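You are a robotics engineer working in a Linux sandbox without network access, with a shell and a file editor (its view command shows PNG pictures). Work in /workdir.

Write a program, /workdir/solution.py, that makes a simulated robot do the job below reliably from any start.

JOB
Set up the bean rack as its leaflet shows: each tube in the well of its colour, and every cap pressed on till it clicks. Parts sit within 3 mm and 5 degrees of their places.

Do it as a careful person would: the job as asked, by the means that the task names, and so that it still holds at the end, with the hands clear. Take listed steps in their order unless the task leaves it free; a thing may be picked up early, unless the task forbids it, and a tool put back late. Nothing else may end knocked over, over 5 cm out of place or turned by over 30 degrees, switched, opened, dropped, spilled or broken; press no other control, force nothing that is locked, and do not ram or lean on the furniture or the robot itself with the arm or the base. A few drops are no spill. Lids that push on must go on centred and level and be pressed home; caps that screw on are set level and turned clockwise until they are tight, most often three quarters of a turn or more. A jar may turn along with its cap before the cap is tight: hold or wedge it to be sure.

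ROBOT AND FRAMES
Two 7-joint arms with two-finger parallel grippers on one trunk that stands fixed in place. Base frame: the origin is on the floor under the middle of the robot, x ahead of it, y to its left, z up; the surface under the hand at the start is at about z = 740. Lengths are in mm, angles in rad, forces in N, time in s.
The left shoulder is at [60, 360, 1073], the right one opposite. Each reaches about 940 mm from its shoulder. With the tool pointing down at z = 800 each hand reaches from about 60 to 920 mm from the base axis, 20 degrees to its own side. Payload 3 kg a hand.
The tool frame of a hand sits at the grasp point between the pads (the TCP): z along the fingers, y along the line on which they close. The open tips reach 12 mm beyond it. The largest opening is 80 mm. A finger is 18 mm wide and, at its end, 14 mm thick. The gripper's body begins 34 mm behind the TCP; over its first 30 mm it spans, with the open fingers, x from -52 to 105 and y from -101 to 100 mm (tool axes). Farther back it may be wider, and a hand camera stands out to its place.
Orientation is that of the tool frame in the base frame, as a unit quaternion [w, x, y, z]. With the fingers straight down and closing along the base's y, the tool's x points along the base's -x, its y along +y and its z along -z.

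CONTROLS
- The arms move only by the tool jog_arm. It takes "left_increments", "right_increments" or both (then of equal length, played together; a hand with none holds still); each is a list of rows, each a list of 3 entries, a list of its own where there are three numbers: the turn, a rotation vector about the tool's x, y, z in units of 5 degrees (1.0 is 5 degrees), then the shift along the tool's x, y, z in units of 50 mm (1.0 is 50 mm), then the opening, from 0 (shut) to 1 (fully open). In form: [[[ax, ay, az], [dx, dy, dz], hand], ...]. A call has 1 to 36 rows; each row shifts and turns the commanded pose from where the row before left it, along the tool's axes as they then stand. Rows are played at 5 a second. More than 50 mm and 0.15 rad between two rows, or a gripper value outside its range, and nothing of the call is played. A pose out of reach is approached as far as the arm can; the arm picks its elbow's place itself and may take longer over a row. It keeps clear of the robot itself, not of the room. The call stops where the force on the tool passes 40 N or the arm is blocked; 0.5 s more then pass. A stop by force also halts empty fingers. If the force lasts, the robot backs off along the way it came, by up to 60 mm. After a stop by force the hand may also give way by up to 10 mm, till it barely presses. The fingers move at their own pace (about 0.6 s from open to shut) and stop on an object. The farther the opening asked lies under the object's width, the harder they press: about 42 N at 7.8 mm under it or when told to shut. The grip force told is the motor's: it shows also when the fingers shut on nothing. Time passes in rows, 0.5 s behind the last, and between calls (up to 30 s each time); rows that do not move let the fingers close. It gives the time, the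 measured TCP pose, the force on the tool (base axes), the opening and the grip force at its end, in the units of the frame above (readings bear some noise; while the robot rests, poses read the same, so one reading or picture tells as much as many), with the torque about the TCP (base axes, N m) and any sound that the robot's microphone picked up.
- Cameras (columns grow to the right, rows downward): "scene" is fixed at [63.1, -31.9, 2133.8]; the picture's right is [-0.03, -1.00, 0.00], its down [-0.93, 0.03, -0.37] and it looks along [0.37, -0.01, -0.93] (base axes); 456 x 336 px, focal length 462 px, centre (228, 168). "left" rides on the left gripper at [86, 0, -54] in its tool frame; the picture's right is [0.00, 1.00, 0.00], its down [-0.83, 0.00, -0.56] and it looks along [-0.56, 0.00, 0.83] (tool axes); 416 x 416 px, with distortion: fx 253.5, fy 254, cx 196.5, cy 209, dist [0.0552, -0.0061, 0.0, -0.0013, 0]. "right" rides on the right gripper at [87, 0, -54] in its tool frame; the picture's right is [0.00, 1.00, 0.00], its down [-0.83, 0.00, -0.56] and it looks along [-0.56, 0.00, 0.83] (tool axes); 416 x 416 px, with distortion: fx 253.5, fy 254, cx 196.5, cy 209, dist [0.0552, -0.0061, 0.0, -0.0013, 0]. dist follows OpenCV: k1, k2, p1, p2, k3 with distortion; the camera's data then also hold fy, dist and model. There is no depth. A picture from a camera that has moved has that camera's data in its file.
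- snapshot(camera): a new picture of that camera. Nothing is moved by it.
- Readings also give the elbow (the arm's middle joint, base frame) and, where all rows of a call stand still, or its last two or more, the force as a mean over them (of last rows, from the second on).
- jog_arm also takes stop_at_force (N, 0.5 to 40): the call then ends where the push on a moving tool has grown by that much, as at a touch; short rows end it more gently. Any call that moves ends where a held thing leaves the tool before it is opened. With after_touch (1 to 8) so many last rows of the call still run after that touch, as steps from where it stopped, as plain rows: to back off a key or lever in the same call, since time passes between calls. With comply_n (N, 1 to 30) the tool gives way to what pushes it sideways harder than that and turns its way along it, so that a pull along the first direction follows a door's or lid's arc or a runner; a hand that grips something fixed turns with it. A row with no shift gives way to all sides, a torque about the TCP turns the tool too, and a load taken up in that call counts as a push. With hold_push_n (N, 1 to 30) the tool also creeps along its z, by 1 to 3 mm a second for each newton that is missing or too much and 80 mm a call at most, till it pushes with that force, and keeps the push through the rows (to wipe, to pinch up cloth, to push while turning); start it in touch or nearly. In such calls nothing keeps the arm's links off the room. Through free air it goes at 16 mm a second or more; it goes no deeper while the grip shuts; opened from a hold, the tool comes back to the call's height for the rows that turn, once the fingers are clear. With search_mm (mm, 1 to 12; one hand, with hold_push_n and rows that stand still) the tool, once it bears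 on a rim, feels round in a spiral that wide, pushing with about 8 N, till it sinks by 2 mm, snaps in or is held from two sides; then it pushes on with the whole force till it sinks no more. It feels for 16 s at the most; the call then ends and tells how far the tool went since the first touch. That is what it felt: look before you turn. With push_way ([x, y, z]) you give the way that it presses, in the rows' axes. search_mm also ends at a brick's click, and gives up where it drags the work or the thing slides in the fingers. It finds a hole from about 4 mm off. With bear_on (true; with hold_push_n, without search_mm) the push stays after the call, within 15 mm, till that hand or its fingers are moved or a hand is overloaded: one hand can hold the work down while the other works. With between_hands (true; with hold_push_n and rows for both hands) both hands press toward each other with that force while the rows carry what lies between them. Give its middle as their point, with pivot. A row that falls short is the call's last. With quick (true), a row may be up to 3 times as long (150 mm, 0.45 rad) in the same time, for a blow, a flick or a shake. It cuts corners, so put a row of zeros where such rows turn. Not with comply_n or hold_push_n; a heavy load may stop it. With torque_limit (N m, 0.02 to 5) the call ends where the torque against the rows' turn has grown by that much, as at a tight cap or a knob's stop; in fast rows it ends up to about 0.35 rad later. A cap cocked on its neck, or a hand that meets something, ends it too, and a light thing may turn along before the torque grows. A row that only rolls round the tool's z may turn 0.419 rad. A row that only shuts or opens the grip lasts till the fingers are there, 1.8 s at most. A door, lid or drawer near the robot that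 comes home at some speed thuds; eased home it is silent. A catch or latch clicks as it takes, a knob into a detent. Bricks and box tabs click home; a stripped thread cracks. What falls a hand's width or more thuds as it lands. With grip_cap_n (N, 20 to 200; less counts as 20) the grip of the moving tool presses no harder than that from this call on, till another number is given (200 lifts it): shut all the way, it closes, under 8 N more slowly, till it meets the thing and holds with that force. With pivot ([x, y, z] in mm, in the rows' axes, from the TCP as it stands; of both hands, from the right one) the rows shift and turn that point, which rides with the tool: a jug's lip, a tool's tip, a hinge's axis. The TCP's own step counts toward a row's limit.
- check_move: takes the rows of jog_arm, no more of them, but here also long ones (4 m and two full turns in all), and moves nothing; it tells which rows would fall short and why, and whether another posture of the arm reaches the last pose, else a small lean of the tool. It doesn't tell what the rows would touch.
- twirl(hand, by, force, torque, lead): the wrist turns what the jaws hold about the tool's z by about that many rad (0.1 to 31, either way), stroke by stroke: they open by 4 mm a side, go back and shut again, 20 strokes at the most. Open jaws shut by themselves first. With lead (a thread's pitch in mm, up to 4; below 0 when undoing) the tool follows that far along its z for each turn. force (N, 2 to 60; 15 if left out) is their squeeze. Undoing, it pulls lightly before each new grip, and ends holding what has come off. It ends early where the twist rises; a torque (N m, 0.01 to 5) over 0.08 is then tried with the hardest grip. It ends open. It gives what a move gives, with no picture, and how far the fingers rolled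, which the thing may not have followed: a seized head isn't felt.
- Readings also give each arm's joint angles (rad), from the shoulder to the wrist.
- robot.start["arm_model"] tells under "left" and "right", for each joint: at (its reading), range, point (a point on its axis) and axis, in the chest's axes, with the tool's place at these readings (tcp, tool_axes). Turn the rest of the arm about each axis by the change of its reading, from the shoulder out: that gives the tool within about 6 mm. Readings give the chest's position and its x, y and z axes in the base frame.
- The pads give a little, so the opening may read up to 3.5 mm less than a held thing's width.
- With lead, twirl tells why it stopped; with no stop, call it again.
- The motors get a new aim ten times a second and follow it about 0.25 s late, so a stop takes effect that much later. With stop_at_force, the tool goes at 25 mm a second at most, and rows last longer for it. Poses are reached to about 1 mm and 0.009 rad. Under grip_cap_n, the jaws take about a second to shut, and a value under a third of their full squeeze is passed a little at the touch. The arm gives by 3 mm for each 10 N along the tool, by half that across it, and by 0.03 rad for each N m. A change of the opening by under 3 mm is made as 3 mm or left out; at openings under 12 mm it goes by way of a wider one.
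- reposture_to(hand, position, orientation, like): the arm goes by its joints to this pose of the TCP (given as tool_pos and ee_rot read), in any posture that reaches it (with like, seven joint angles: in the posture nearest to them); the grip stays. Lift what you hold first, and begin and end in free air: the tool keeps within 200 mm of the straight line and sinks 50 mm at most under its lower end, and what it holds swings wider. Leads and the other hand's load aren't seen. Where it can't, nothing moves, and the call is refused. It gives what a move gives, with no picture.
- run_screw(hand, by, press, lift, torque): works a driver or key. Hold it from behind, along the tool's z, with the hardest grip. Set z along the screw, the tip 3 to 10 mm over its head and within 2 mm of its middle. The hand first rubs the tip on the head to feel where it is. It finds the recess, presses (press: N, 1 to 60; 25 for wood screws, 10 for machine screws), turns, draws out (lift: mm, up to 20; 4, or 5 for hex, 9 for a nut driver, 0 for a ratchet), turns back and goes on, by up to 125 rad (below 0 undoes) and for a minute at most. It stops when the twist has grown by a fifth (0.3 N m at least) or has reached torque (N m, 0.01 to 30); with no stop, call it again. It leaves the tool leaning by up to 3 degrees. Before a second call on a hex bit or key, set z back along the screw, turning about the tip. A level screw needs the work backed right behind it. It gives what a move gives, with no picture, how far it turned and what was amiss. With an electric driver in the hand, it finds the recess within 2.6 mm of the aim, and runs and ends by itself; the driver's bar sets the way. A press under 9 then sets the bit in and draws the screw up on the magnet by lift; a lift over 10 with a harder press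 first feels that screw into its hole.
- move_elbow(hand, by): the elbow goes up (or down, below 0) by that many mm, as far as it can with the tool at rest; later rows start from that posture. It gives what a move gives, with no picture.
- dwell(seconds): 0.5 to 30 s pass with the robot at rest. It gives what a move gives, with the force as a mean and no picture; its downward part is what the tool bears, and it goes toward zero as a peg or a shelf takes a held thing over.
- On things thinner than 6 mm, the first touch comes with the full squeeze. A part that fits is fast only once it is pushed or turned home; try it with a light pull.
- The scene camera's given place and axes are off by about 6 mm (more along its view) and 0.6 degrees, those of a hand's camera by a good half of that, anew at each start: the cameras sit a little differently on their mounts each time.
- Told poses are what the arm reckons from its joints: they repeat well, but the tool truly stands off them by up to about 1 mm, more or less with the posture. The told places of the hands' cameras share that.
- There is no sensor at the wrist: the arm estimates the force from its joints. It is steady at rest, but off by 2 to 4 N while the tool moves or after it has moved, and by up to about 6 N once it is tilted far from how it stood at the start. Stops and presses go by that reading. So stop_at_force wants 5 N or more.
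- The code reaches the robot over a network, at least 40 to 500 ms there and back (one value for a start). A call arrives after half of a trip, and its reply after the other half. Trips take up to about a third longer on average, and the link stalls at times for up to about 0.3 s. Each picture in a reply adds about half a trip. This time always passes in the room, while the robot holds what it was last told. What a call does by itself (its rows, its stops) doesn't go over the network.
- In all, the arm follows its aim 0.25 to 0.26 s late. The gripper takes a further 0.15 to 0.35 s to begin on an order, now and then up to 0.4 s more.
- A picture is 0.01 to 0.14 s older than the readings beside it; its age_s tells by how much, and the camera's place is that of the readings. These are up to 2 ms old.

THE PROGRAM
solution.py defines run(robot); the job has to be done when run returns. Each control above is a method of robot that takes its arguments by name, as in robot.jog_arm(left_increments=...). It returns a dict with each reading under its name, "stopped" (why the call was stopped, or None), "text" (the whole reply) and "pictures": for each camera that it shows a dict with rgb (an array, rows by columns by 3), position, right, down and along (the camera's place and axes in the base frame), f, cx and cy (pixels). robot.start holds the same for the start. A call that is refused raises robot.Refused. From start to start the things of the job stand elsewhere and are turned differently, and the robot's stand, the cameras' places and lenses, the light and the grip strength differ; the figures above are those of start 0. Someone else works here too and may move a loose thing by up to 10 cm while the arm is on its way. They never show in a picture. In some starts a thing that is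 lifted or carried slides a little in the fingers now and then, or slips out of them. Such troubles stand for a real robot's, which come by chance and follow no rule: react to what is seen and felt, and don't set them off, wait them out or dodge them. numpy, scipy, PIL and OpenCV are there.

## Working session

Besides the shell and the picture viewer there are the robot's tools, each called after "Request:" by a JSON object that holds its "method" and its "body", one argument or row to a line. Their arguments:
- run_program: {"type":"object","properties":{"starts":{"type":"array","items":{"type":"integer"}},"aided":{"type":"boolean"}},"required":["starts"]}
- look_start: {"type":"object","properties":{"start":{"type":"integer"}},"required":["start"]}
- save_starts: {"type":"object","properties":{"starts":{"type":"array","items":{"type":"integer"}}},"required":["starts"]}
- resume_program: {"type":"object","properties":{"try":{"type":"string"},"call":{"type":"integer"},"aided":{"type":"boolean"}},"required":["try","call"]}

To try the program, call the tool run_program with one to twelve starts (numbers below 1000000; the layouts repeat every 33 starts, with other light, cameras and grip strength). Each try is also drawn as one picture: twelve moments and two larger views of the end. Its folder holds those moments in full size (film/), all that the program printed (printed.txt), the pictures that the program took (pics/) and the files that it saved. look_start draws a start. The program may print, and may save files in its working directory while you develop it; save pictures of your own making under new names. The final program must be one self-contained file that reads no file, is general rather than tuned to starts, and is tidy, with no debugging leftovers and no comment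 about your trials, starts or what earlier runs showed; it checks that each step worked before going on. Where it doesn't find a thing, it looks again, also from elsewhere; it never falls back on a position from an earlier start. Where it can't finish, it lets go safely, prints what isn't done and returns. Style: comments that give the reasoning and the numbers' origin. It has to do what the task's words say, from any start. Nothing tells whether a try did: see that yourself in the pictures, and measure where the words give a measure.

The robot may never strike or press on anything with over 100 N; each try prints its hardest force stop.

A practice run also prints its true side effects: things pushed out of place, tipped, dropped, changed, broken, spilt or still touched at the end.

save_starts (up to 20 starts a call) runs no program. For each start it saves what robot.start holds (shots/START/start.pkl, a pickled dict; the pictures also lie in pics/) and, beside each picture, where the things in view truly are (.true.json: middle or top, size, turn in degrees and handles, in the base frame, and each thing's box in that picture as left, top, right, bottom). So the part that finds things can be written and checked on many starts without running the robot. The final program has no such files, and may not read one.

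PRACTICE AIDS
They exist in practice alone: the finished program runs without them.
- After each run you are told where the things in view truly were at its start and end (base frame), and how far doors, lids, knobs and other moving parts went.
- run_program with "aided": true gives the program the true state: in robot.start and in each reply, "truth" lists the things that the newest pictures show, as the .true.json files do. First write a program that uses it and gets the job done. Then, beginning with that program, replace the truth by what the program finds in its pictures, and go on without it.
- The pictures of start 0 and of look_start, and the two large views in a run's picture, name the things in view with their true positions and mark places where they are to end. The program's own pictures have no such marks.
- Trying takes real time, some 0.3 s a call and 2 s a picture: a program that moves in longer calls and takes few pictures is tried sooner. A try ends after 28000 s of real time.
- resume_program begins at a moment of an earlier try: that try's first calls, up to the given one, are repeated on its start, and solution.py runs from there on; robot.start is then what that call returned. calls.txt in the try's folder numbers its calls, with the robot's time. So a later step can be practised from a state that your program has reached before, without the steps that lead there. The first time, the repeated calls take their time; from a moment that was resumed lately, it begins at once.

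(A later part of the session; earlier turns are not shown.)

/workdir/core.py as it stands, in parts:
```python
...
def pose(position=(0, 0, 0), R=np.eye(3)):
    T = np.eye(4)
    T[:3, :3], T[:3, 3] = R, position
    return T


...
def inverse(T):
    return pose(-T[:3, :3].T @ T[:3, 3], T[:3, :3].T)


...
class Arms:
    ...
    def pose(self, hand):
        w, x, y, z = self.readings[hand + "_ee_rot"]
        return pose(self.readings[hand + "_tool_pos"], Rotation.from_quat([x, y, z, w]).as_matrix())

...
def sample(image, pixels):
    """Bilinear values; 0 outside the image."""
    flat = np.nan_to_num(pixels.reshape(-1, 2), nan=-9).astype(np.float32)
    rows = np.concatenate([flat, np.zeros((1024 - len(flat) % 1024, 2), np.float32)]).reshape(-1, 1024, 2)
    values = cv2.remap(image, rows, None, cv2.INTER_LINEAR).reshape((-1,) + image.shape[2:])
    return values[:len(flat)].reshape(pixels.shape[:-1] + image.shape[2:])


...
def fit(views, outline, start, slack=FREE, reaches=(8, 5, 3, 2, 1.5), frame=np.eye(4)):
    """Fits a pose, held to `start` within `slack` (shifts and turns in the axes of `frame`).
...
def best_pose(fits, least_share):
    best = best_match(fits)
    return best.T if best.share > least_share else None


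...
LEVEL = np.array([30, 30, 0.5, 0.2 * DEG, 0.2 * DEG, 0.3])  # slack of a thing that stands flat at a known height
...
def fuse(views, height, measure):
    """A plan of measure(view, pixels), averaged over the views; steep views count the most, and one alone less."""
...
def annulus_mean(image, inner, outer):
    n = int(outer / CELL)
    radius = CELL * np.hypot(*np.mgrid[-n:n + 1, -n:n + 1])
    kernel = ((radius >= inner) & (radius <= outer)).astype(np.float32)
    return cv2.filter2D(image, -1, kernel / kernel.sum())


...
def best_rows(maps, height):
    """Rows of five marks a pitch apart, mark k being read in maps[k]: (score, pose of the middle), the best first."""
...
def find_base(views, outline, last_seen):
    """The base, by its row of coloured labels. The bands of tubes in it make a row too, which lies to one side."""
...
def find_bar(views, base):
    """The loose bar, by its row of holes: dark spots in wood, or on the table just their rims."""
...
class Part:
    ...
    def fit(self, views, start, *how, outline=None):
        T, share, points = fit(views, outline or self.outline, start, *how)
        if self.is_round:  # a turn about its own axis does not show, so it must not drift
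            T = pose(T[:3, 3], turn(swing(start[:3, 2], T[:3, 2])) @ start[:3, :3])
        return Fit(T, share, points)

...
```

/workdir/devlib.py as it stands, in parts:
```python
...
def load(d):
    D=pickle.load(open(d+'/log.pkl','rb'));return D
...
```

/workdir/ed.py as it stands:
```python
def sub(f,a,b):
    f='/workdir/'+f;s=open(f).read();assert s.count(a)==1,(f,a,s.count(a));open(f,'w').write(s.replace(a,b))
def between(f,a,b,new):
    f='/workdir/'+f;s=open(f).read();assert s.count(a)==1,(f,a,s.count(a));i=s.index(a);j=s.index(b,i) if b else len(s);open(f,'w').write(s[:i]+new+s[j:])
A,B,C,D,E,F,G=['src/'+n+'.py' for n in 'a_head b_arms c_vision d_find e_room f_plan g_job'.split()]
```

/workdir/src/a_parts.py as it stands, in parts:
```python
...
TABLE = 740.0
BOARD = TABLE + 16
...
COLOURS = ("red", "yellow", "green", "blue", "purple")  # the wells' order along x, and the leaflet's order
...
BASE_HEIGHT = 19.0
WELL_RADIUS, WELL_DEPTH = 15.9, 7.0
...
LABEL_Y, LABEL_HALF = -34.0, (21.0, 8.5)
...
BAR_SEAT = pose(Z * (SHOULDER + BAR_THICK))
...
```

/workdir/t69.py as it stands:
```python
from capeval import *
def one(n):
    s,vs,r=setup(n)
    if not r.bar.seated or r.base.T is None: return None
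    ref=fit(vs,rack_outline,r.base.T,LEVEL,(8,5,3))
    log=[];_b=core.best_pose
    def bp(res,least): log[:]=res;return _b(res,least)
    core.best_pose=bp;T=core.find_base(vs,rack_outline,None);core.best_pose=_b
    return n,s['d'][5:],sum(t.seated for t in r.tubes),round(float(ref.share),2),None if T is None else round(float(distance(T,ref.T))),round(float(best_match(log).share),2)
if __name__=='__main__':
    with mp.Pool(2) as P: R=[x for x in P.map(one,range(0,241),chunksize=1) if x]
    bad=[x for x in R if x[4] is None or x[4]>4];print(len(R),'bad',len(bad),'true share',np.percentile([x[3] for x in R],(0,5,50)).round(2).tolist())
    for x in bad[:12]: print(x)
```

```bash
cd /workdir && export OMP_NUM_THREADS=1 && python3 - <<'EOF'
import pickle
for tag in ('n3g','n3'):
    for r in pickle.load(open(f'te_{tag}.pkl','rb')):
        f=[c for c in r['cand'] if c[0]>=40 and c[1]>0.17]
        if f: w=max(f,key=lambda c:c[1]);print(tag,r['n'],r['d'],r['c'],r['P'],r['tilt'],round(float(w[1]),2),w[2:])
EOF
python3 - <<'EOF'
from ed import *
between(D,'def find_base(','def find_bar(','''def find_base(views, outline, last_seen):
    """The base, by its row of coloured labels or, as tubes in it hide these, by the row of their bands."""
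    slack, reaches = (20, 20, 6, 0.07, 0.07, 0.1), (12, 10, 8, 5, 3)
    rows, results = [], [] if last_seen is None else [fit(views, outline, last_seen, LEVEL, reaches[2:])]
    marks = [(0, LABEL_Y, -WELL_DEPTH)] + [(0, 0, BAR_SEAT[2, 3] + 14)] * (outline is rack_outline)  # 28 mm show
    for support, mark in itertools.product((BOARD, TABLE), marks):
        height = support + BASE_HEIGHT + mark[2]
        maps = [annulus_mean(fuse(views, height, lambda v, pixels: sample(v.paint[c], pixels)), 0, 9) for c in COLOURS]
        rows += [row @ inverse(pose(mark)) for score, row in best_rows(maps, height)[:1] if score > 0.3]
    # Where labels and bands blur into one row, that lies to one side.
    for aside, row in itertools.product((0, 14, -14, 28, -28, 42, -42, 56, -56, 70, -70), rows):
        if aside == 0 or best_pose(results, 0.5) is None:
            results.append(fit(views, outline, row @ pose(Y * aside), slack, reaches))
    return best_pose(results, 0.22)  # until the cameras are calibrated, as little as a third may match


''')
EOF
time python3 t69.py
```

```text
n3g 150 020_start102 red [661.0, 294.0, 804.0] 0 0.18 (323, [596.0, -272.0, 756.0], False)
n3g 195 022_start114 blue [626.0, 125.0, 804.0] 0 0.41 (50, [452.0, -576.0, 754.0], False)
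n3g 200 022_start118 yellow [762.0, 371.0, 803.0] 0 0.18 (437, [675.0, 148.0, 749.0], False)
n3g 205 022_start121 blue [736.0, 448.0, 755.0] 90 0.42 (75, [552.0, -589.0, 753.0], False)
n3 42 017_start69 red [661.0, 294.0, 804.0] 0 0.17 (327, [594.0, -273.0, 752.0], False)
n3 195 022_start114 blue [626.0, 125.0, 804.0] 0 0.41 (50, [452.0, -576.0, 754.0], False)
105 bad 5 true share [0.48, 0.49, 0.58]
(50, '017_start71', np.int64(4), 0.57, 7, 0.52)
(52, '017_start71', np.int64(5), 0.56, 8, 0.51)
(112, '019_start90', np.int64(4), 0.65, 20, 0.27)
(169, '020_start130', np.int64(5), 0.53, 6, 0.51)
(220, '026_start138', 0, 0.77, 14, 0.33)
real	8m53.557s
user	17m13.953s
sys	0m5.040s
```

```bash
cd /workdir; ls; ls bak | tail -20; cmp solution.py bak/final_d.py && echo same; wc -l solution.py src/*.py; diff -r src bak/src_final_d | head -120
```

```text
__pycache__
bak
bands.pkl
build.sh
cam0.py
capeval.py
capset
case.py
ce_n22.pkl
ce_n22_0.pkl
ce_n22_1.pkl
ce_new1.pkl
ce_new2.pkl
ce_old.pkl
ce_old12.pkl
ce_old22.pkl
ce_x.pkl
chk.py
cmpce.py
colours.pkl
core.py
data
dev_bdrop.py
dev_cdrop.py
dev_common.py
dev_drop.py
dev_e1.py
dev_e2.py
dev_e3.py
dev_e4.py
dev_e5.py
dev_e6.py
dev_e7.py
dev_job.py
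dev_preset.py
dev_resume.py
dev_survey.py
devlib.py
e1.py
e2.py
e3.py
e4.py
e5.py
e6.py
e7.py
e8.py
e9.py
ed.py
ends.py
geo.pkl
geo_fit.py
lib0.py
m.png
m1.png
m1012.pkl
m1044.pkl
m1052.pkl
m1080.pkl
mk_surv.py
mkpreset.py
mkset.py
mktube.py
mont.py
mont2.py
offl.py
pics
plan_pic.py
prof1.py
runs
shots
sim.py
sim1.py
sim_all.txt
simcase.py
solution.py
splitset.py
src
start0
stock.py
t.py
t10.py
t11.py
t12.py
t13.py
t14.py
t15.py
t16.py
t17.py
t18.py
t19.py
t2.py
t20.py
t21.py
t22.py
t23.py
t24.py
t25.py
t26.py
t27.py
t28.py
t29.py
t3.py
t30.py
t31.py
t32.py
t33.py
t34.py
t35.py
t36.py
t37.py
t38.py
t39.py
t4.py
t40.py
t41.py
t42.py
t43.py
t44.py
t45.py
t46.py
t47.pkl
t47.py
t48.py
t49.py
t5.py
t50.py
t51.py
t52.py
t53.py
t54.py
t55.py
t56.py
t57.py
t58.py
t59.py
t6.py
t60.py
t61.py
t62.py
t63.py
t64.py
t65.py
t66.py
t67.py
t68.py
t69.py
t7.py
t8.py
t9.py
te_n1.pkl
te_n1s.pkl
te_n2.pkl
te_n2g.pkl
te_n2s.pkl
te_n3.pkl
te_n3g.pkl
te_old.pkl
te_olds.pkl
tmp_plan.png
tr.py
tr2.py
truth.py
tubeeval.py
tubetruth.pkl
v
final_a.py
final_b.py
final_c.py
final_d.py
src_a
src_c11_start
src_ctx4
src_ctx5
src_ctx6
src_ctx7
src_ctx8a
src_final_b
src_final_c
src_final_d
same
  2271 solution.py
   124 src/a_head.py
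    62 src/a_parts.py
   118 src/b_arms.py
   310 src/c_vision.py
   350 src/d_find.py
   318 src/e_room.py
   366 src/f_plan.py
   625 src/g_job.py
  4544 total
diff -r src/a_parts.py bak/src_final_d/a_parts.py
42c42
<          "blue": (222, 20, 0.34), "purple": (290, 36, 0.3)}
---
>          "blue": (222, 20, 0.34), "purple": (282, 28, 0.3)}
diff -r src/d_find.py bak/src_final_d/d_find.py
110c110
<     """The base, by its row of coloured labels or, as tubes in it hide these, by the row of their bands."""
---
>     """The base, by its row of coloured labels. The bands of tubes in it make a row too, which lies to one side."""
113,115c113,114
<     marks = [(0, LABEL_Y, -WELL_DEPTH)] + [(0, 0, BAR_SEAT[2, 3] + 14)] * (outline is rack_outline)  # 28 mm show
<     for support, mark in itertools.product((BOARD, TABLE), marks):
<         height = support + BASE_HEIGHT + mark[2]
---
>     for support in (BOARD, TABLE):
>         height = support + BASE_HEIGHT - WELL_DEPTH
117,121c116,119
<         rows += [row @ inverse(pose(mark)) for score, row in best_rows(maps, height)[:1] if score > 0.3]
<     # Where labels and bands blur into one row, that lies to one side.
<     for aside, row in itertools.product((0, 14, -14, 28, -28, 42, -42, 56, -56, 70, -70), rows):
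<         if aside == 0 or best_pose(results, 0.5) is None:
<             results.append(fit(views, outline, row @ pose(Y * aside), slack, reaches))
---
>         rows += best_rows(maps, height)[:1]
>     for aside, (score, row) in itertools.product((0, 14, -14, 28, -28, 42, -42, 56, -56, 70, -70), rows):
>         if score > 0.3 and (aside == 0 or best_pose(results, 0.5) is None):
>             results.append(fit(views, outline, row @ pose((0, aside - LABEL_Y, WELL_DEPTH)), slack, reaches))
```

```bash
cd /workdir; cat src/d_find.py
```

```text
# ---------------------------------------------------------------- finding the things
# Each search projects the pictures onto a plan of the table, guesses poses there, and fits them to the edges.

CELL = 3.0  # about what a pixel covers at the far side of a survey picture
WORK_AREA = ((180, -560), (1060, 620))  # a little more than the hands reach
GRID = np.stack(np.meshgrid(*[np.arange(low, high, CELL) for low, high in np.transpose(WORK_AREA)]), -1)
LEVEL = np.array([30, 30, 0.5, 0.2 * DEG, 0.2 * DEG, 0.3])  # slack of a thing that stands flat at a known height


def level(height):
    """The cells of the table's plan, at this height."""
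    return np.dstack([GRID, np.full(GRID.shape[:2], height)])


def on_plan(image, points):
    return sample(image, (points[..., :2] - WORK_AREA[0]) / CELL)


def fuse(views, height, measure):
    """A plan of measure(view, pixels), averaged over the views; steep views count the most, and one alone less."""
    points, total, weight = level(height), 0, 0.15
    for view in views:
        pixels = view.project(points)
        share = cv2.erode(sample(view.free, pixels), np.ones((15, 15))) * unit(view.camera[:3, 3] - points)[..., 2] ** 2
        total, weight = total + share * measure(view, pixels), weight + share
    return (total / weight).astype(np.float32)


def peaks(image, height, least, count):
    top = (image == maximum_filter(image, 9)) & (image > least)
    return level(height)[top][np.argsort(-image[top])[:count]]


def annulus_mean(image, inner, outer):
    n = int(outer / CELL)
    radius = CELL * np.hypot(*np.mgrid[-n:n + 1, -n:n + 1])
    kernel = ((radius >= inner) & (radius <= outer)).astype(np.float32)
    return cv2.filter2D(image, -1, kernel / kernel.sum())


def around(image, radius, count):
    """The plan's values at so many points on a circle round each cell."""
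    steps = [np.round(heading(a)[:2] * radius / CELL).astype(int) for a in np.arange(count) * 2 * np.pi / count]
    return np.array([np.roll(image, step, (0, 1)) for step in steps])


def stripes(image):
    """How much of the plan's value goes on to both sides, which a spot of a cap's or a hole's size does not."""
    return np.minimum(*np.split(around(image, 26, 24), 2)).max(0)


def wood_plan(views, height):
    return fuse(views, height, lambda view, pixels: sample(view.wood, pixels))


def find_board(views):
    """The board, as the rectangle that has no wood just inside its edge and wood just outside."""
    wood = wood_plan(views, BOARD - 6)
    offsets = CELL * np.dstack(np.mgrid[-115:116, -115:116][::-1])
    best = -1.0, None
    for yaw in np.arange(-178, 0, 4) * DEG:
        beyond = (np.abs(offsets @ turn(Z * yaw)[:2, :2]) - BOARD_HALF).max(2)
        kernel = (np.sign(beyond) * (np.abs(beyond) < 24)).astype(np.float32)
        match = cv2.filter2D(wood, -1, kernel / (kernel > 0).sum(), borderType=cv2.BORDER_CONSTANT)
        if match.max() > best[0]:
            best = match.max(), pose(level(BOARD).reshape(-1, 3)[match.argmax()], turn(Z * yaw))
    return fit(views, board_outline, best[1], LEVEL, (14, 10, 6, 4)).T if best[0] > 0.25 else None


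def find_leaflet(views, board):
    """The leaflet behind the board, as the sheet that has wood before its foot and beside its lower corners."""
    up = np.array([0, np.sin(LEAFLET_LEAN), np.cos(LEAFLET_LEAN)])
    edge = [(X * x, up, -Y) for x in np.linspace(-190, 190, 8)]
    edge += [(X * side * LEAFLET_HALF_WIDTH + up * height, -X * side, X * side)
             for side in (-1, 1) for height in (20, 50, 80, 110)]
    probes = np.array([[point + 7 * inward for point, inward, _ in edge], [point + 7 * out for point, _, out in edge]])

    def best_of(start, xs, ys, yaws):
        poses = np.array([start @ pose((x, y, 0), turn(Z * yaw)) for x, y, yaw in itertools.product(xs, ys, yaws)])
        points = np.einsum("nij,skj->nski", poses[:, :3, :3], probes) + poses[:, None, None, :3, 3]
        total, weight = 0, 1
        for view in views:
            wood, seen = view.read(view.wood, points)
            total, weight = total + seen.all(1) * (wood[:, 1] - wood[:, 0]), weight + seen.all(1)
        scores = (total / weight).mean(1)
        return scores.max(), poses[scores.argmax()]

    behind = board @ pose((0, BOARD_HALF[1], TABLE - BOARD))
    _, T = best_of(behind, np.arange(-500, 501, 12), np.arange(5, 130, 10), np.array([-4, 0, 4]) * DEG)
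    score, T = best_of(T, np.arange(-16, 17, 4), np.arange(-12, 13, 3), np.arange(-4, 5) * DEG)
    return T if score > 0.15 else None


def best_rows(maps, height):
    """Rows of five marks a pitch apart, mark k being read in maps[k]: (score, pose of the middle), the best first."""
    ways, rows = np.array([heading(a) for a in np.arange(0, 360, 2) * DEG]), []
    for k, image in enumerate(maps):
        for peak in peaks(image, height, 0.03, 16):
            marks = [on_plan(m, peak + ways * PITCH * (j - k)).clip(0) for j, m in enumerate(maps)]
            scores = np.sqrt(marks).mean(0)
            way = ways[scores.argmax()]
            rows.append((scores.max(), pose(peak + way * PITCH * (2 - k), axes(Z, way))))
    rows.sort(key=lambda row: -row[0])
    return [row for k, row in enumerate(rows) if all(distance(row[1], T) > 15 for _, T in rows[:k])]


def find_base(views, outline, last_seen):
    """The base, by its row of coloured labels or, as tubes in it hide these, by the row of their bands."""
    slack, reaches = (20, 20, 6, 0.07, 0.07, 0.1), (12, 10, 8, 5, 3)
    rows, results = [], [] if last_seen is None else [fit(views, outline, last_seen, LEVEL, reaches[2:])]
    marks = [(0, LABEL_Y, -WELL_DEPTH)] + [(0, 0, BAR_SEAT[2, 3] + 14)] * (outline is rack_outline)  # 28 mm show
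    for support, mark in itertools.product((BOARD, TABLE), marks):
        height = support + BASE_HEIGHT + mark[2]
        maps = [annulus_mean(fuse(views, height, lambda v, pixels: sample(v.paint[c], pixels)), 0, 9) for c in COLOURS]
        rows += [row @ inverse(pose(mark)) for score, row in best_rows(maps, height)[:1] if score > 0.3]
    # Where labels and bands blur into one row, that lies to one side.
    for aside, row in itertools.product((0, 14, -14, 28, -28, 42, -42, 56, -56, 70, -70), rows):
        if aside == 0 or best_pose(results, 0.5) is None:
            results.append(fit(views, outline, row @ pose(Y * aside), slack, reaches))
    return best_pose(results, 0.22)  # until the cameras are calibrated, as little as a third may match


def find_bar(views, base):
    """The loose bar, by its row of holes: dark spots in wood, or on the table just their rims."""
    def holes(view, pixels):
        light = sample(view.light, pixels)
        depth = annulus_mean(light, 18, 22) - annulus_mean(light, 0, 14)
        return np.clip(depth, 0, 0.6) * annulus_mean(sample(view.wood, pixels), 18, 22) ** 2

    rows, results = [], []
    for height in (BAR_ON_RESTS, BOARD + BAR_THICK, TABLE + BAR_THICK, base[2, 3] + PIN_TOP + BAR_THICK / 2):
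        local = apply(inverse(base), level(height))
        off_block = (np.abs(local[..., 0]) > 130) | (np.abs(local[..., 1]) > 25) | (local[..., 2] > SHOULDER)
        plan = fuse(views, height, holes)
        rows.append(best_rows([(plan - stripes(plan)) * off_block] * 5, height))
    # If it has fallen, it may lean on something, and then its holes stand out less.
    for rank, along, roll in itertools.product(range(2), (0, -PITCH, PITCH), (0, -50, 50)):
        for _, row in [found[rank] for found in rows if len(found) > rank]:
            bar = fit(views, bar_outline, row @ pose(X * along, turn(X * roll * DEG)), FREE, (12, 10, 8, 6))
            if bar.points > 150 and distance(bar.T, base) > 15 and bar.T[2, 3] > TABLE + 5:  # not the base's wells
                results.append(bar)
        if best_pose(results, 0.8) is not None:
            break
    return best_pose(results, 0.5)


def band_scores(views, colour, poses):
    """For each pose, how well the band would be of the colour and its surroundings not: 0 to 1."""
    middles, axis = np.array([T[:3, 3] for T in poses]), np.array([T[:3, 2] for T in poses])
    # (angle round the tube from the eye, radius, height, how far the probe lies beyond that in the picture)
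    inside = [(a, TUBE_RADIUS, z, 0) for a in (-0.6, 0, 0.6) for z in np.linspace(BAND[0] + 5, BAND[1] - 5, 5)]
    outside = [(a, TUBE_RADIUS + 6, z, 0) for a in (-1.5, 1.5) for z in np.linspace(BAND[0] + 5, BAND[1] - 5, 3)]
    outside += [(a, TUBE_RADIUS, z + 4 * way, 4 * way) for a in (-0.5, 0, 0.5) for z, way in zip(BAND, (-1, 1))]
    angle, radius, height, beyond = np.array(inside + outside).T[..., None]
    total, weight = 0, 0.2
    for view in views:
        across = np.cross(axis, unit(view.camera[:3, 3] - middles))
        shown = np.linalg.norm(across, axis=1)  # of the band's length; seen from an end, it is just a crescent
        side, front = unit(across)[:, None], unit(np.cross(across, axis))[:, None]
        along = height + beyond / np.maximum(shown, 0.1)[:, None, None]
        paint, seen = view.read(view.paint[colour], middles[:, None] + along * axis[:, None]
                                + radius * (np.cos(angle) * front + np.sin(angle) * side))
        share = seen.all(1) * shown * np.minimum(view.scale(middles), 1)
        score = paint[:, :len(inside)].mean(1) - 1.5 * paint[:, len(inside):].mean(1)
        total, weight = total + share * score.clip(0), weight + share
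    return total / weight


def foil_end_lead(views, T):
    """Above 0 if T's z points to the foil: 15 mm beyond the band it is clear there, and dark with beans below."""
    middle, axis, total, weight = apply(T, Z * BAND_MIDDLE), T[:3, 2], 0, 0.02
    for view in views:
        side = unit(np.cross(axis, view.camera[:3, 3] - middle))
        front, levels, squareness = np.cross(side, axis), [], 1
        for end in (1, -1):
            tip = middle + end * axis * (BAND[1] - BAND_MIDDLE + 15.5)
            slant = end * axis @ unit(view.camera[:3, 3] - tip)
            # Seen aslant, the beans reach farthest on the tube's near or far side.
            outermost = -front * np.clip(30 * slant, -11, 11)
            probes = [tip + outermost + axis * along + side * across for along in (-2, 2) for across in (-6, 0, 6)]
            levels.append(view.read(view.red, np.array(probes)))
            squareness *= 1 - slant ** 2
        if levels[0][1].all() and levels[1][1].all():
            share = (squareness * min(view.scale(middle), 1.5)) ** 2
            total, weight = total + share * (np.median(levels[0][0]) - np.median(levels[1][0])), weight + share
    return total / weight


def shows_foil(view, T):
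    """Whether the end that T's z points to is the foil: that shines, while the bottom is as dark as the beans."""
    end = view.read(view.light, apply(T, np.vstack([ring(radius, TUBE_HALF)[0] for radius in (3, 6, 9, 11)])))[0]
    wall = ring(TUBE_RADIUS, BAND[1] + 4)
    beans = view.read(view.light, apply(T, wall[0][faces(wall, inverse(T)[:3] @ view.camera[:, 3])]))[0]
    return len(beans) == 0 or np.percentile(end, 96) - np.percentile(beans, 15) > 0.45


def stands_on_its_foil(views, colour, seat):
    """Whether the tube in the rack is upside down, which puts the upper edge of its band 8 mm lower."""
    def edge(eye):
        return tube_outline(colour, in_rack=True)(eye)[2:]

    upright, reversed_ = (fit(views, edge, shifted(seat, -Z * drop), (0.8, 0.8, 1, DEG, DEG, DEG), (3, 2, 1.5))
                          for drop in (0, sum(BAND)))
    return reversed_.points > 5 and reversed_.share > upright.share + 0.45


def is_upright(T):
    return T[2, 2] > 0.7


def settle_tube(views, colour, T, reaches=(12, 8, 5, 3, 2)):
    """Fits a tube near T. A lying one gets its z towards the foil."""
    if is_upright(T):
        slack = (30, 30, 1.5, 0.5 * DEG, 0.5 * DEG, 0.01)
        return fit(views, tube_outline(colour, foil=True), pose(T[:3, 3]), slack, reaches)
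    tube = fit(views, tube_outline(colour), T, (30, 30, 3, 0.3, 0.3, 0.5), reaches)
    return tube._replace(T=tube.T @ TUBE_REVERSED) if foil_end_lead(views, tube.T) < 0 else tube


def find_tube(views, colour):
    """A loose tube, by its band: each patch of the colour suggests poses, and all views judge them."""
    guesses = []
    for view in views:
        mask = (view.paint[colour] * view.free > 0.5).astype(np.uint8)
        mask = cv2.morphologyEx(mask, cv2.MORPH_CLOSE, np.ones((3, 3)))
        _, _, stats, centroids = cv2.connectedComponentsWithStats(mask)
        for area, pixel in zip(stats[1:, cv2.CC_STAT_AREA], centroids[1:]):
            spot = view.on_level(pixel, BOARD + 20)
            inside = (spot[:2] > WORK_AREA[0]).all() and (spot[:2] < WORK_AREA[1]).all()
            if inside and 250 < area / view.scale(spot) ** 2 < 4500:  # a band shows 30 x 53 mm, more when it stands
                for support in (TABLE, BOARD):
                    # What shows of a standing band lies 12 mm before the tube's axis on average.
                    front = view.on_level(pixel, support + TUBE_HALF + BAND_MIDDLE)
                    guesses.append(pose(front + 12 * unit((front - view.camera[:3, 3]) * (1, 1, 0)) - Z * BAND_MIDDLE))
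                    middle = view.on_level(pixel, support + TUBE_RADIUS + 6) - 6 * Z
                    guesses += [pose(middle - heading(a) * BAND_MIDDLE, axes(heading(a), Z))
                                for a in np.arange(0, 180, 15) * DEG]
    if not guesses:
        return None
    tried, results = [], []
    for k in np.argsort(-band_scores(views, colour, guesses)):
        if len(tried) < 5 and all(np.linalg.norm(guesses[k][:3, 3] - T[:3, 3]) > 12 for T in tried):
            tried.append(guesses[k])
            tube = settle_tube(views, colour, guesses[k])
            results.append(tube._replace(share=tube.share * band_scores(views, colour, [tube.T])[0]))
    return best_pose(results, 0.18)  # tubes mostly get over 0.4, labels and other things of the colour under 0.15


def hollowness(views, T):
    """Above 0 if T's z points to the cap's open end, where the rim is lighter than what lies within."""
    total, weight = 0, 0.05
    for view in views:
        facing = T[:3, 2] @ unit(view.camera[:3, 3] - T[:3, 3])
        radii = (CAP_RADIUS - 1.3, CAP_RADIUS - 2.3, CAP_BORE - 3, CAP_BORE - 6)
        light, seen = view.read(view.light, apply(T, [ring(r, np.sign(facing) * CAP_HALF)[0] for r in radii]))
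        seen = seen.all(0)
        if seen.mean() > 0.6:
            contrast = np.median((light[:2].max(0) - light[2:].min(0))[seen])
            share = (facing * min(view.scale(T[:3, 3]), 2)) ** 2
            total, weight = total + share * np.sign(facing) * (contrast - 0.08), weight + share
    return total / weight


def settle_cap(views, T, slack=(30, 30, 8, 0.3, 0.3, 0.3)):
    """Fits a cap near T, with its z towards the closed end. One that is nearly flat stands on the table or board."""
    T, share, points = fit(views, cap_outline, T, slack, (10, 8, 5, 3, 2, 1.5))
    support = min(TABLE, BOARD, key=lambda height: abs(T[2, 3] - CAP_HALF - height))
    tilt = np.arccos(min(1, abs(T[2, 2])))
    if tilt < 14 * DEG and abs(T[2, 3] - CAP_HALF - support) < 4:
        T = pose((T[0, 3], T[1, 3], support + CAP_HALF))
    elif 24 * DEG < tilt < 58 * DEG and abs(T[2, 3] - LEANING_HEIGHT) < 7:
        # Its shaded wall hardly shows, which makes it look steeper than it can be.
        frame = pose((T[0, 3], T[1, 3], LEANING_HEIGHT), axes(Z, T[:3, 2] * np.sign(T[2, 2])))
        T = fit(views, cap_outline, frame @ pose(R=turn(Y * LEANING_TILT)), (30, 30, 0.3, 3 * DEG, 0.3 * DEG, 0.3),
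                (8, 5, 3, 2, 1.5), frame).T
    return Fit(T @ REVERSED if hollowness(views, T) > 0 else T, share, points)


def cap_spots(views):
    """Places on the plan where a cap may be, the likeliest first."""
    def stands_out(view, pixels):
        # A cap is lighter than the board and less brown than the table, to nearly all sides. What is blown out is
        # lighter than it reads.
        maps = [annulus_mean(sample(m + 0.4 * view.glare, pixels), 0, 9) for m in (view.red, view.blue)]
        red, blue = (m - around(m, 33, 8) for m in maps)
        return np.clip(np.sort(np.maximum(blue, 2 * (blue - red)), 0)[1:4].mean(0), 0, 0.6)

    def ridges(view, pixels):
        thin = cv2.morphologyEx(view.light + 0.4 * view.glare, cv2.MORPH_TOPHAT, np.ones((7, 7)))
        return sample(cv2.dilate(np.minimum(thin, 0.4), np.ones((3, 3))), pixels)

    height = TABLE + 20  # between the tops of caps on the table and the middles of those on the board
    blobs = fuse(views, height, stands_out)
    blobs = annulus_mean(np.sort(around(blobs, 7, 8), 0)[1] - 0.7 * stripes(blobs), 0, 5)  # a cap fills a disc
    ranked = list(enumerate(peaks(blobs, height, 0.05, 70)))
    for support in (TABLE, BOARD):  # of one that is upside down, just the thin rim may stand out
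        rings = np.sort(around(fuse(views, support + 2 * CAP_HALF, ridges), (CAP_RADIUS + CAP_BORE) / 2, 16), 0)[3]
        ranked += [(3 * rank, spot) for rank, spot in enumerate(peaks(rings, height, 0.08, 20))]
    return [spot for _, spot in sorted(ranked, key=lambda entry: entry[0])]


def beyond_edge(slab, half, spot):
    """How far the spot lies outside a rectangle in the frame `slab`, and the way out over its nearest edge."""
    local = apply(inverse(slab), spot)[:2]
    k = (np.abs(local) - half).argmax()
    return abs(local[k]) - half[k], slab[:3, k] * np.sign(local[k])


def cap_near(views, spot, room):
    """The best fit of a cap at this spot of the plan: standing, leaning on the board or the base, or on its side."""
    edges = [beyond_edge(room.board, BOARD_HALF, spot), beyond_edge(room.base.T @ PLATE, PLATE_HALF, spot)]
    foot = np.r_[spot[:2], BOARD if edges[0][0] < 8 else TABLE]
    standing = pose(foot + Z * CAP_HALF)
    leaning = [pose(spot, axes(Z + 0.7 * way, way)) for beyond, way in edges if abs(beyond) < 30]
    results = [settle_cap(views, T) for T in [standing] + leaning]
    if best_pose(results, 0.7) is None:
        results += [settle_cap(views, pose(foot + Z * CAP_RADIUS, axes(heading(a), Z)))
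                    for a in np.arange(0, 180, 45) * DEG]
    plain, best = settle_cap(views, standing, LEVEL), best_match(results)
    return best if best.share > plain.share + 0.07 else plain  # a fit that may tilt always finds a few more edges


def sureness(cap):
    """Half of an outline may lie on edges by chance, and more if little of it shows. Caps mostly get over 4."""
    return (cap.share - 0.5) * np.sqrt(cap.points)


def find_caps(views, room, wanted):
    """The poses of loose caps, the surest first. Unlikely spots are tried only while it is sure of too few."""
    def taken(point):  # a tube's end passes for a cap that stands against it
        return any(solid.distance(point) < (7 if solid.is_round else 0) for solid in solids)

    solids, found = room.solids()[4:], []
    skins = [solid.skin(8) for part in room.standing() for solid in part.solids()]
    tall = [skin[skin[:, 2] > BOARD + 22] for skin in skins]  # what stands higher than a cap may hide one
    views = [view.without(tall) for view in views]
    for rank, spot in enumerate(cap_spots(views)):
        sure = [cap.T for cap in found if sureness(cap) > 4]
        if rank > 24 and len(sure) >= wanted:
            break
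        near = [view for view in views if view.scale(spot) > 0.45 and view.read(view.free, spot)[1]]
        if not near or taken(spot) or any(np.linalg.norm(T[:2, 3] - spot[:2]) < 20 for T in sure):
            continue
        cap = cap_near(near, spot, room)
        if sureness(cap) > 2.2 and cap.points > 60 and cap.T[2, 3] < BOARD + 35 and not taken(cap.T[:3, 3]):
            found = sorted(found + [cap], key=sureness, reverse=True)
            found = [cap for k, cap in enumerate(found) if all(distance(cap.T, other.T) > 25 for other in found[:k])]
    return [cap.T for cap in found]
```

```bash
cd /workdir; grep -n "def best_pose" -A14 src/c_vision.py; grep -n "def best_match" -A8 src/c_vision.py; cat tubeeval.py; grep -n "find_tube" src/*.py
```

```text
278:def best_pose(fits, least_share):
279-    best = best_match(fits)
280-    return best.T if best.share > least_share else None
281-
282-
283-def calibrate(views, things, mounts):
284-    """Finds how the cameras really sit on the hands, from things (outline, pose, slack) seen from many sides."""
285-    poses = [T for _, T, _ in things]
286-    # A hand camera sits about 3 mm and 0.4 degrees off its told place.
287-    slack = np.concatenate([[3] * 3 + [0.4 * DEG] * 3] * 2 + [s for _, _, s in things])
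288-    total = np.zeros(len(slack))
289-    for reach in (8, 5, 3, 2, 2):
290-        A, b = np.diag(1 / slack ** 2), -total / slack ** 2
291-        for view, (k, (outline, _, _)) in itertools.product(views, enumerate(things)):
292-            edges = find_edges(view, outline, poses[k], reach)
274:def best_match(fits):
275-    return max(fits, key=lambda result: result.share, default=Fit(None, 0, 0))
276-
277-
278-def best_pose(fits, least_share):
279-    best = best_match(fits)
280-    return best.T if best.share > least_share else None
281-
282-
from capeval import *
TT=pickle.load(open('tubetruth.pkl','rb'))
def steep(v,P): return np.degrees(np.arccos(unit(v.camera[:3,3]-P)[2]))
def one(a):
    n,mode=a
    if n not in TT: return []
    s,vs,r=setup(n);out=[]
    for c,t in TT[n].items():
        P=np.array(t['centre']);tube=r.tubes[COLOURS.index(c)]
        if tube.hand or P[2]<700 or P[2]>815 or (r.base.T is not None and r.bar.seated and np.linalg.norm(r.seat_of(tube)[:3,3]-P)<15): continue
        if P[0]<400 and abs(P[2]-800)<1.5: continue
        use=vs
        if mode=='steep':   # only the views that look down on it
            if t['tilt'] not in(0,180): continue
            sees=[v for v in vs if v.read(v.free,P)[1]];good=[v for v in sees if steep(v,P)<24]
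            if len(good)<2: continue
            use=[v for v in vs if v not in sees]+good
        if mode=='gone':    # no view shows it: whatever is found is false
            use=[v.without([apply(pose(P),corners(((-55,-55,-55),(55,55,55))))]) for v in vs]
        log=[];_b=core.best_pose
        def bp(res,least): log.extend(res);return _b(res,least)
        core.best_pose=bp;T=core.find_tube(use,c);core.best_pose=_b
        cand=[(float(np.linalg.norm(x.T[:3,3]-P)),x.share,x.points,x.T[:3,3].round().tolist(),bool(is_upright(x.T))) for x in log]
        out.append(dict(n=n,d=s['d'][5:],c=c,P=P.tolist(),tilt=t['tilt'],err=None if T is None else float(np.linalg.norm(T[:3,3]-P)),cand=cand))
    return out
if __name__=='__main__':
    mode,sel,tag=sys.argv[1:4];ns=range(241) if sel=='all' else range(0,241,int(sel[1:])) if sel[0]=='s' else list(map(int,sel.split(',')))
    with mp.Pool(2) as P: R=sum(P.map(one,[(n,mode) for n in ns],chunksize=1),[])
    pickle.dump(R,open(f'te_{tag}.pkl','wb'))
    good=[max([c[1] for c in r['cand'] if c[0]<12],default=0) for r in R];bad=[max([c[1] for c in r['cand'] if c[0]>=40],default=0) for r in R]
    q=(0,1,5,25,50,75,95,99,100)
    print(len(R),'none',sum(r['err'] is None for r in R),'wrong',sum(r['err'] is not None and r['err']>12 for r in R))
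    print('true ',np.percentile(good,q).round(2).tolist());print('false',np.percentile(bad,q).round(2).tolist())
    k=0
    for r,g,b in zip(R,good,bad):
        if (mode=='gone' and b>0.1 or mode!='gone' and (r['err'] is None or r['err']>12 or g<0.22)) and k<int(sys.argv[4]):
            k+=1;w=max(r['cand'],key=lambda c:c[1],default=None);print(r['n'],r['d'],r['c'],r['P'],r['tilt'],'err',r['err'] and round(r['err']),'true',round(g,2),'false',round(b,2),w and w[2:])
src/d_find.py:222:def find_tube(views, colour):
src/g_job.py:167:                tube.T = find_tube(views, tube.colour)
```

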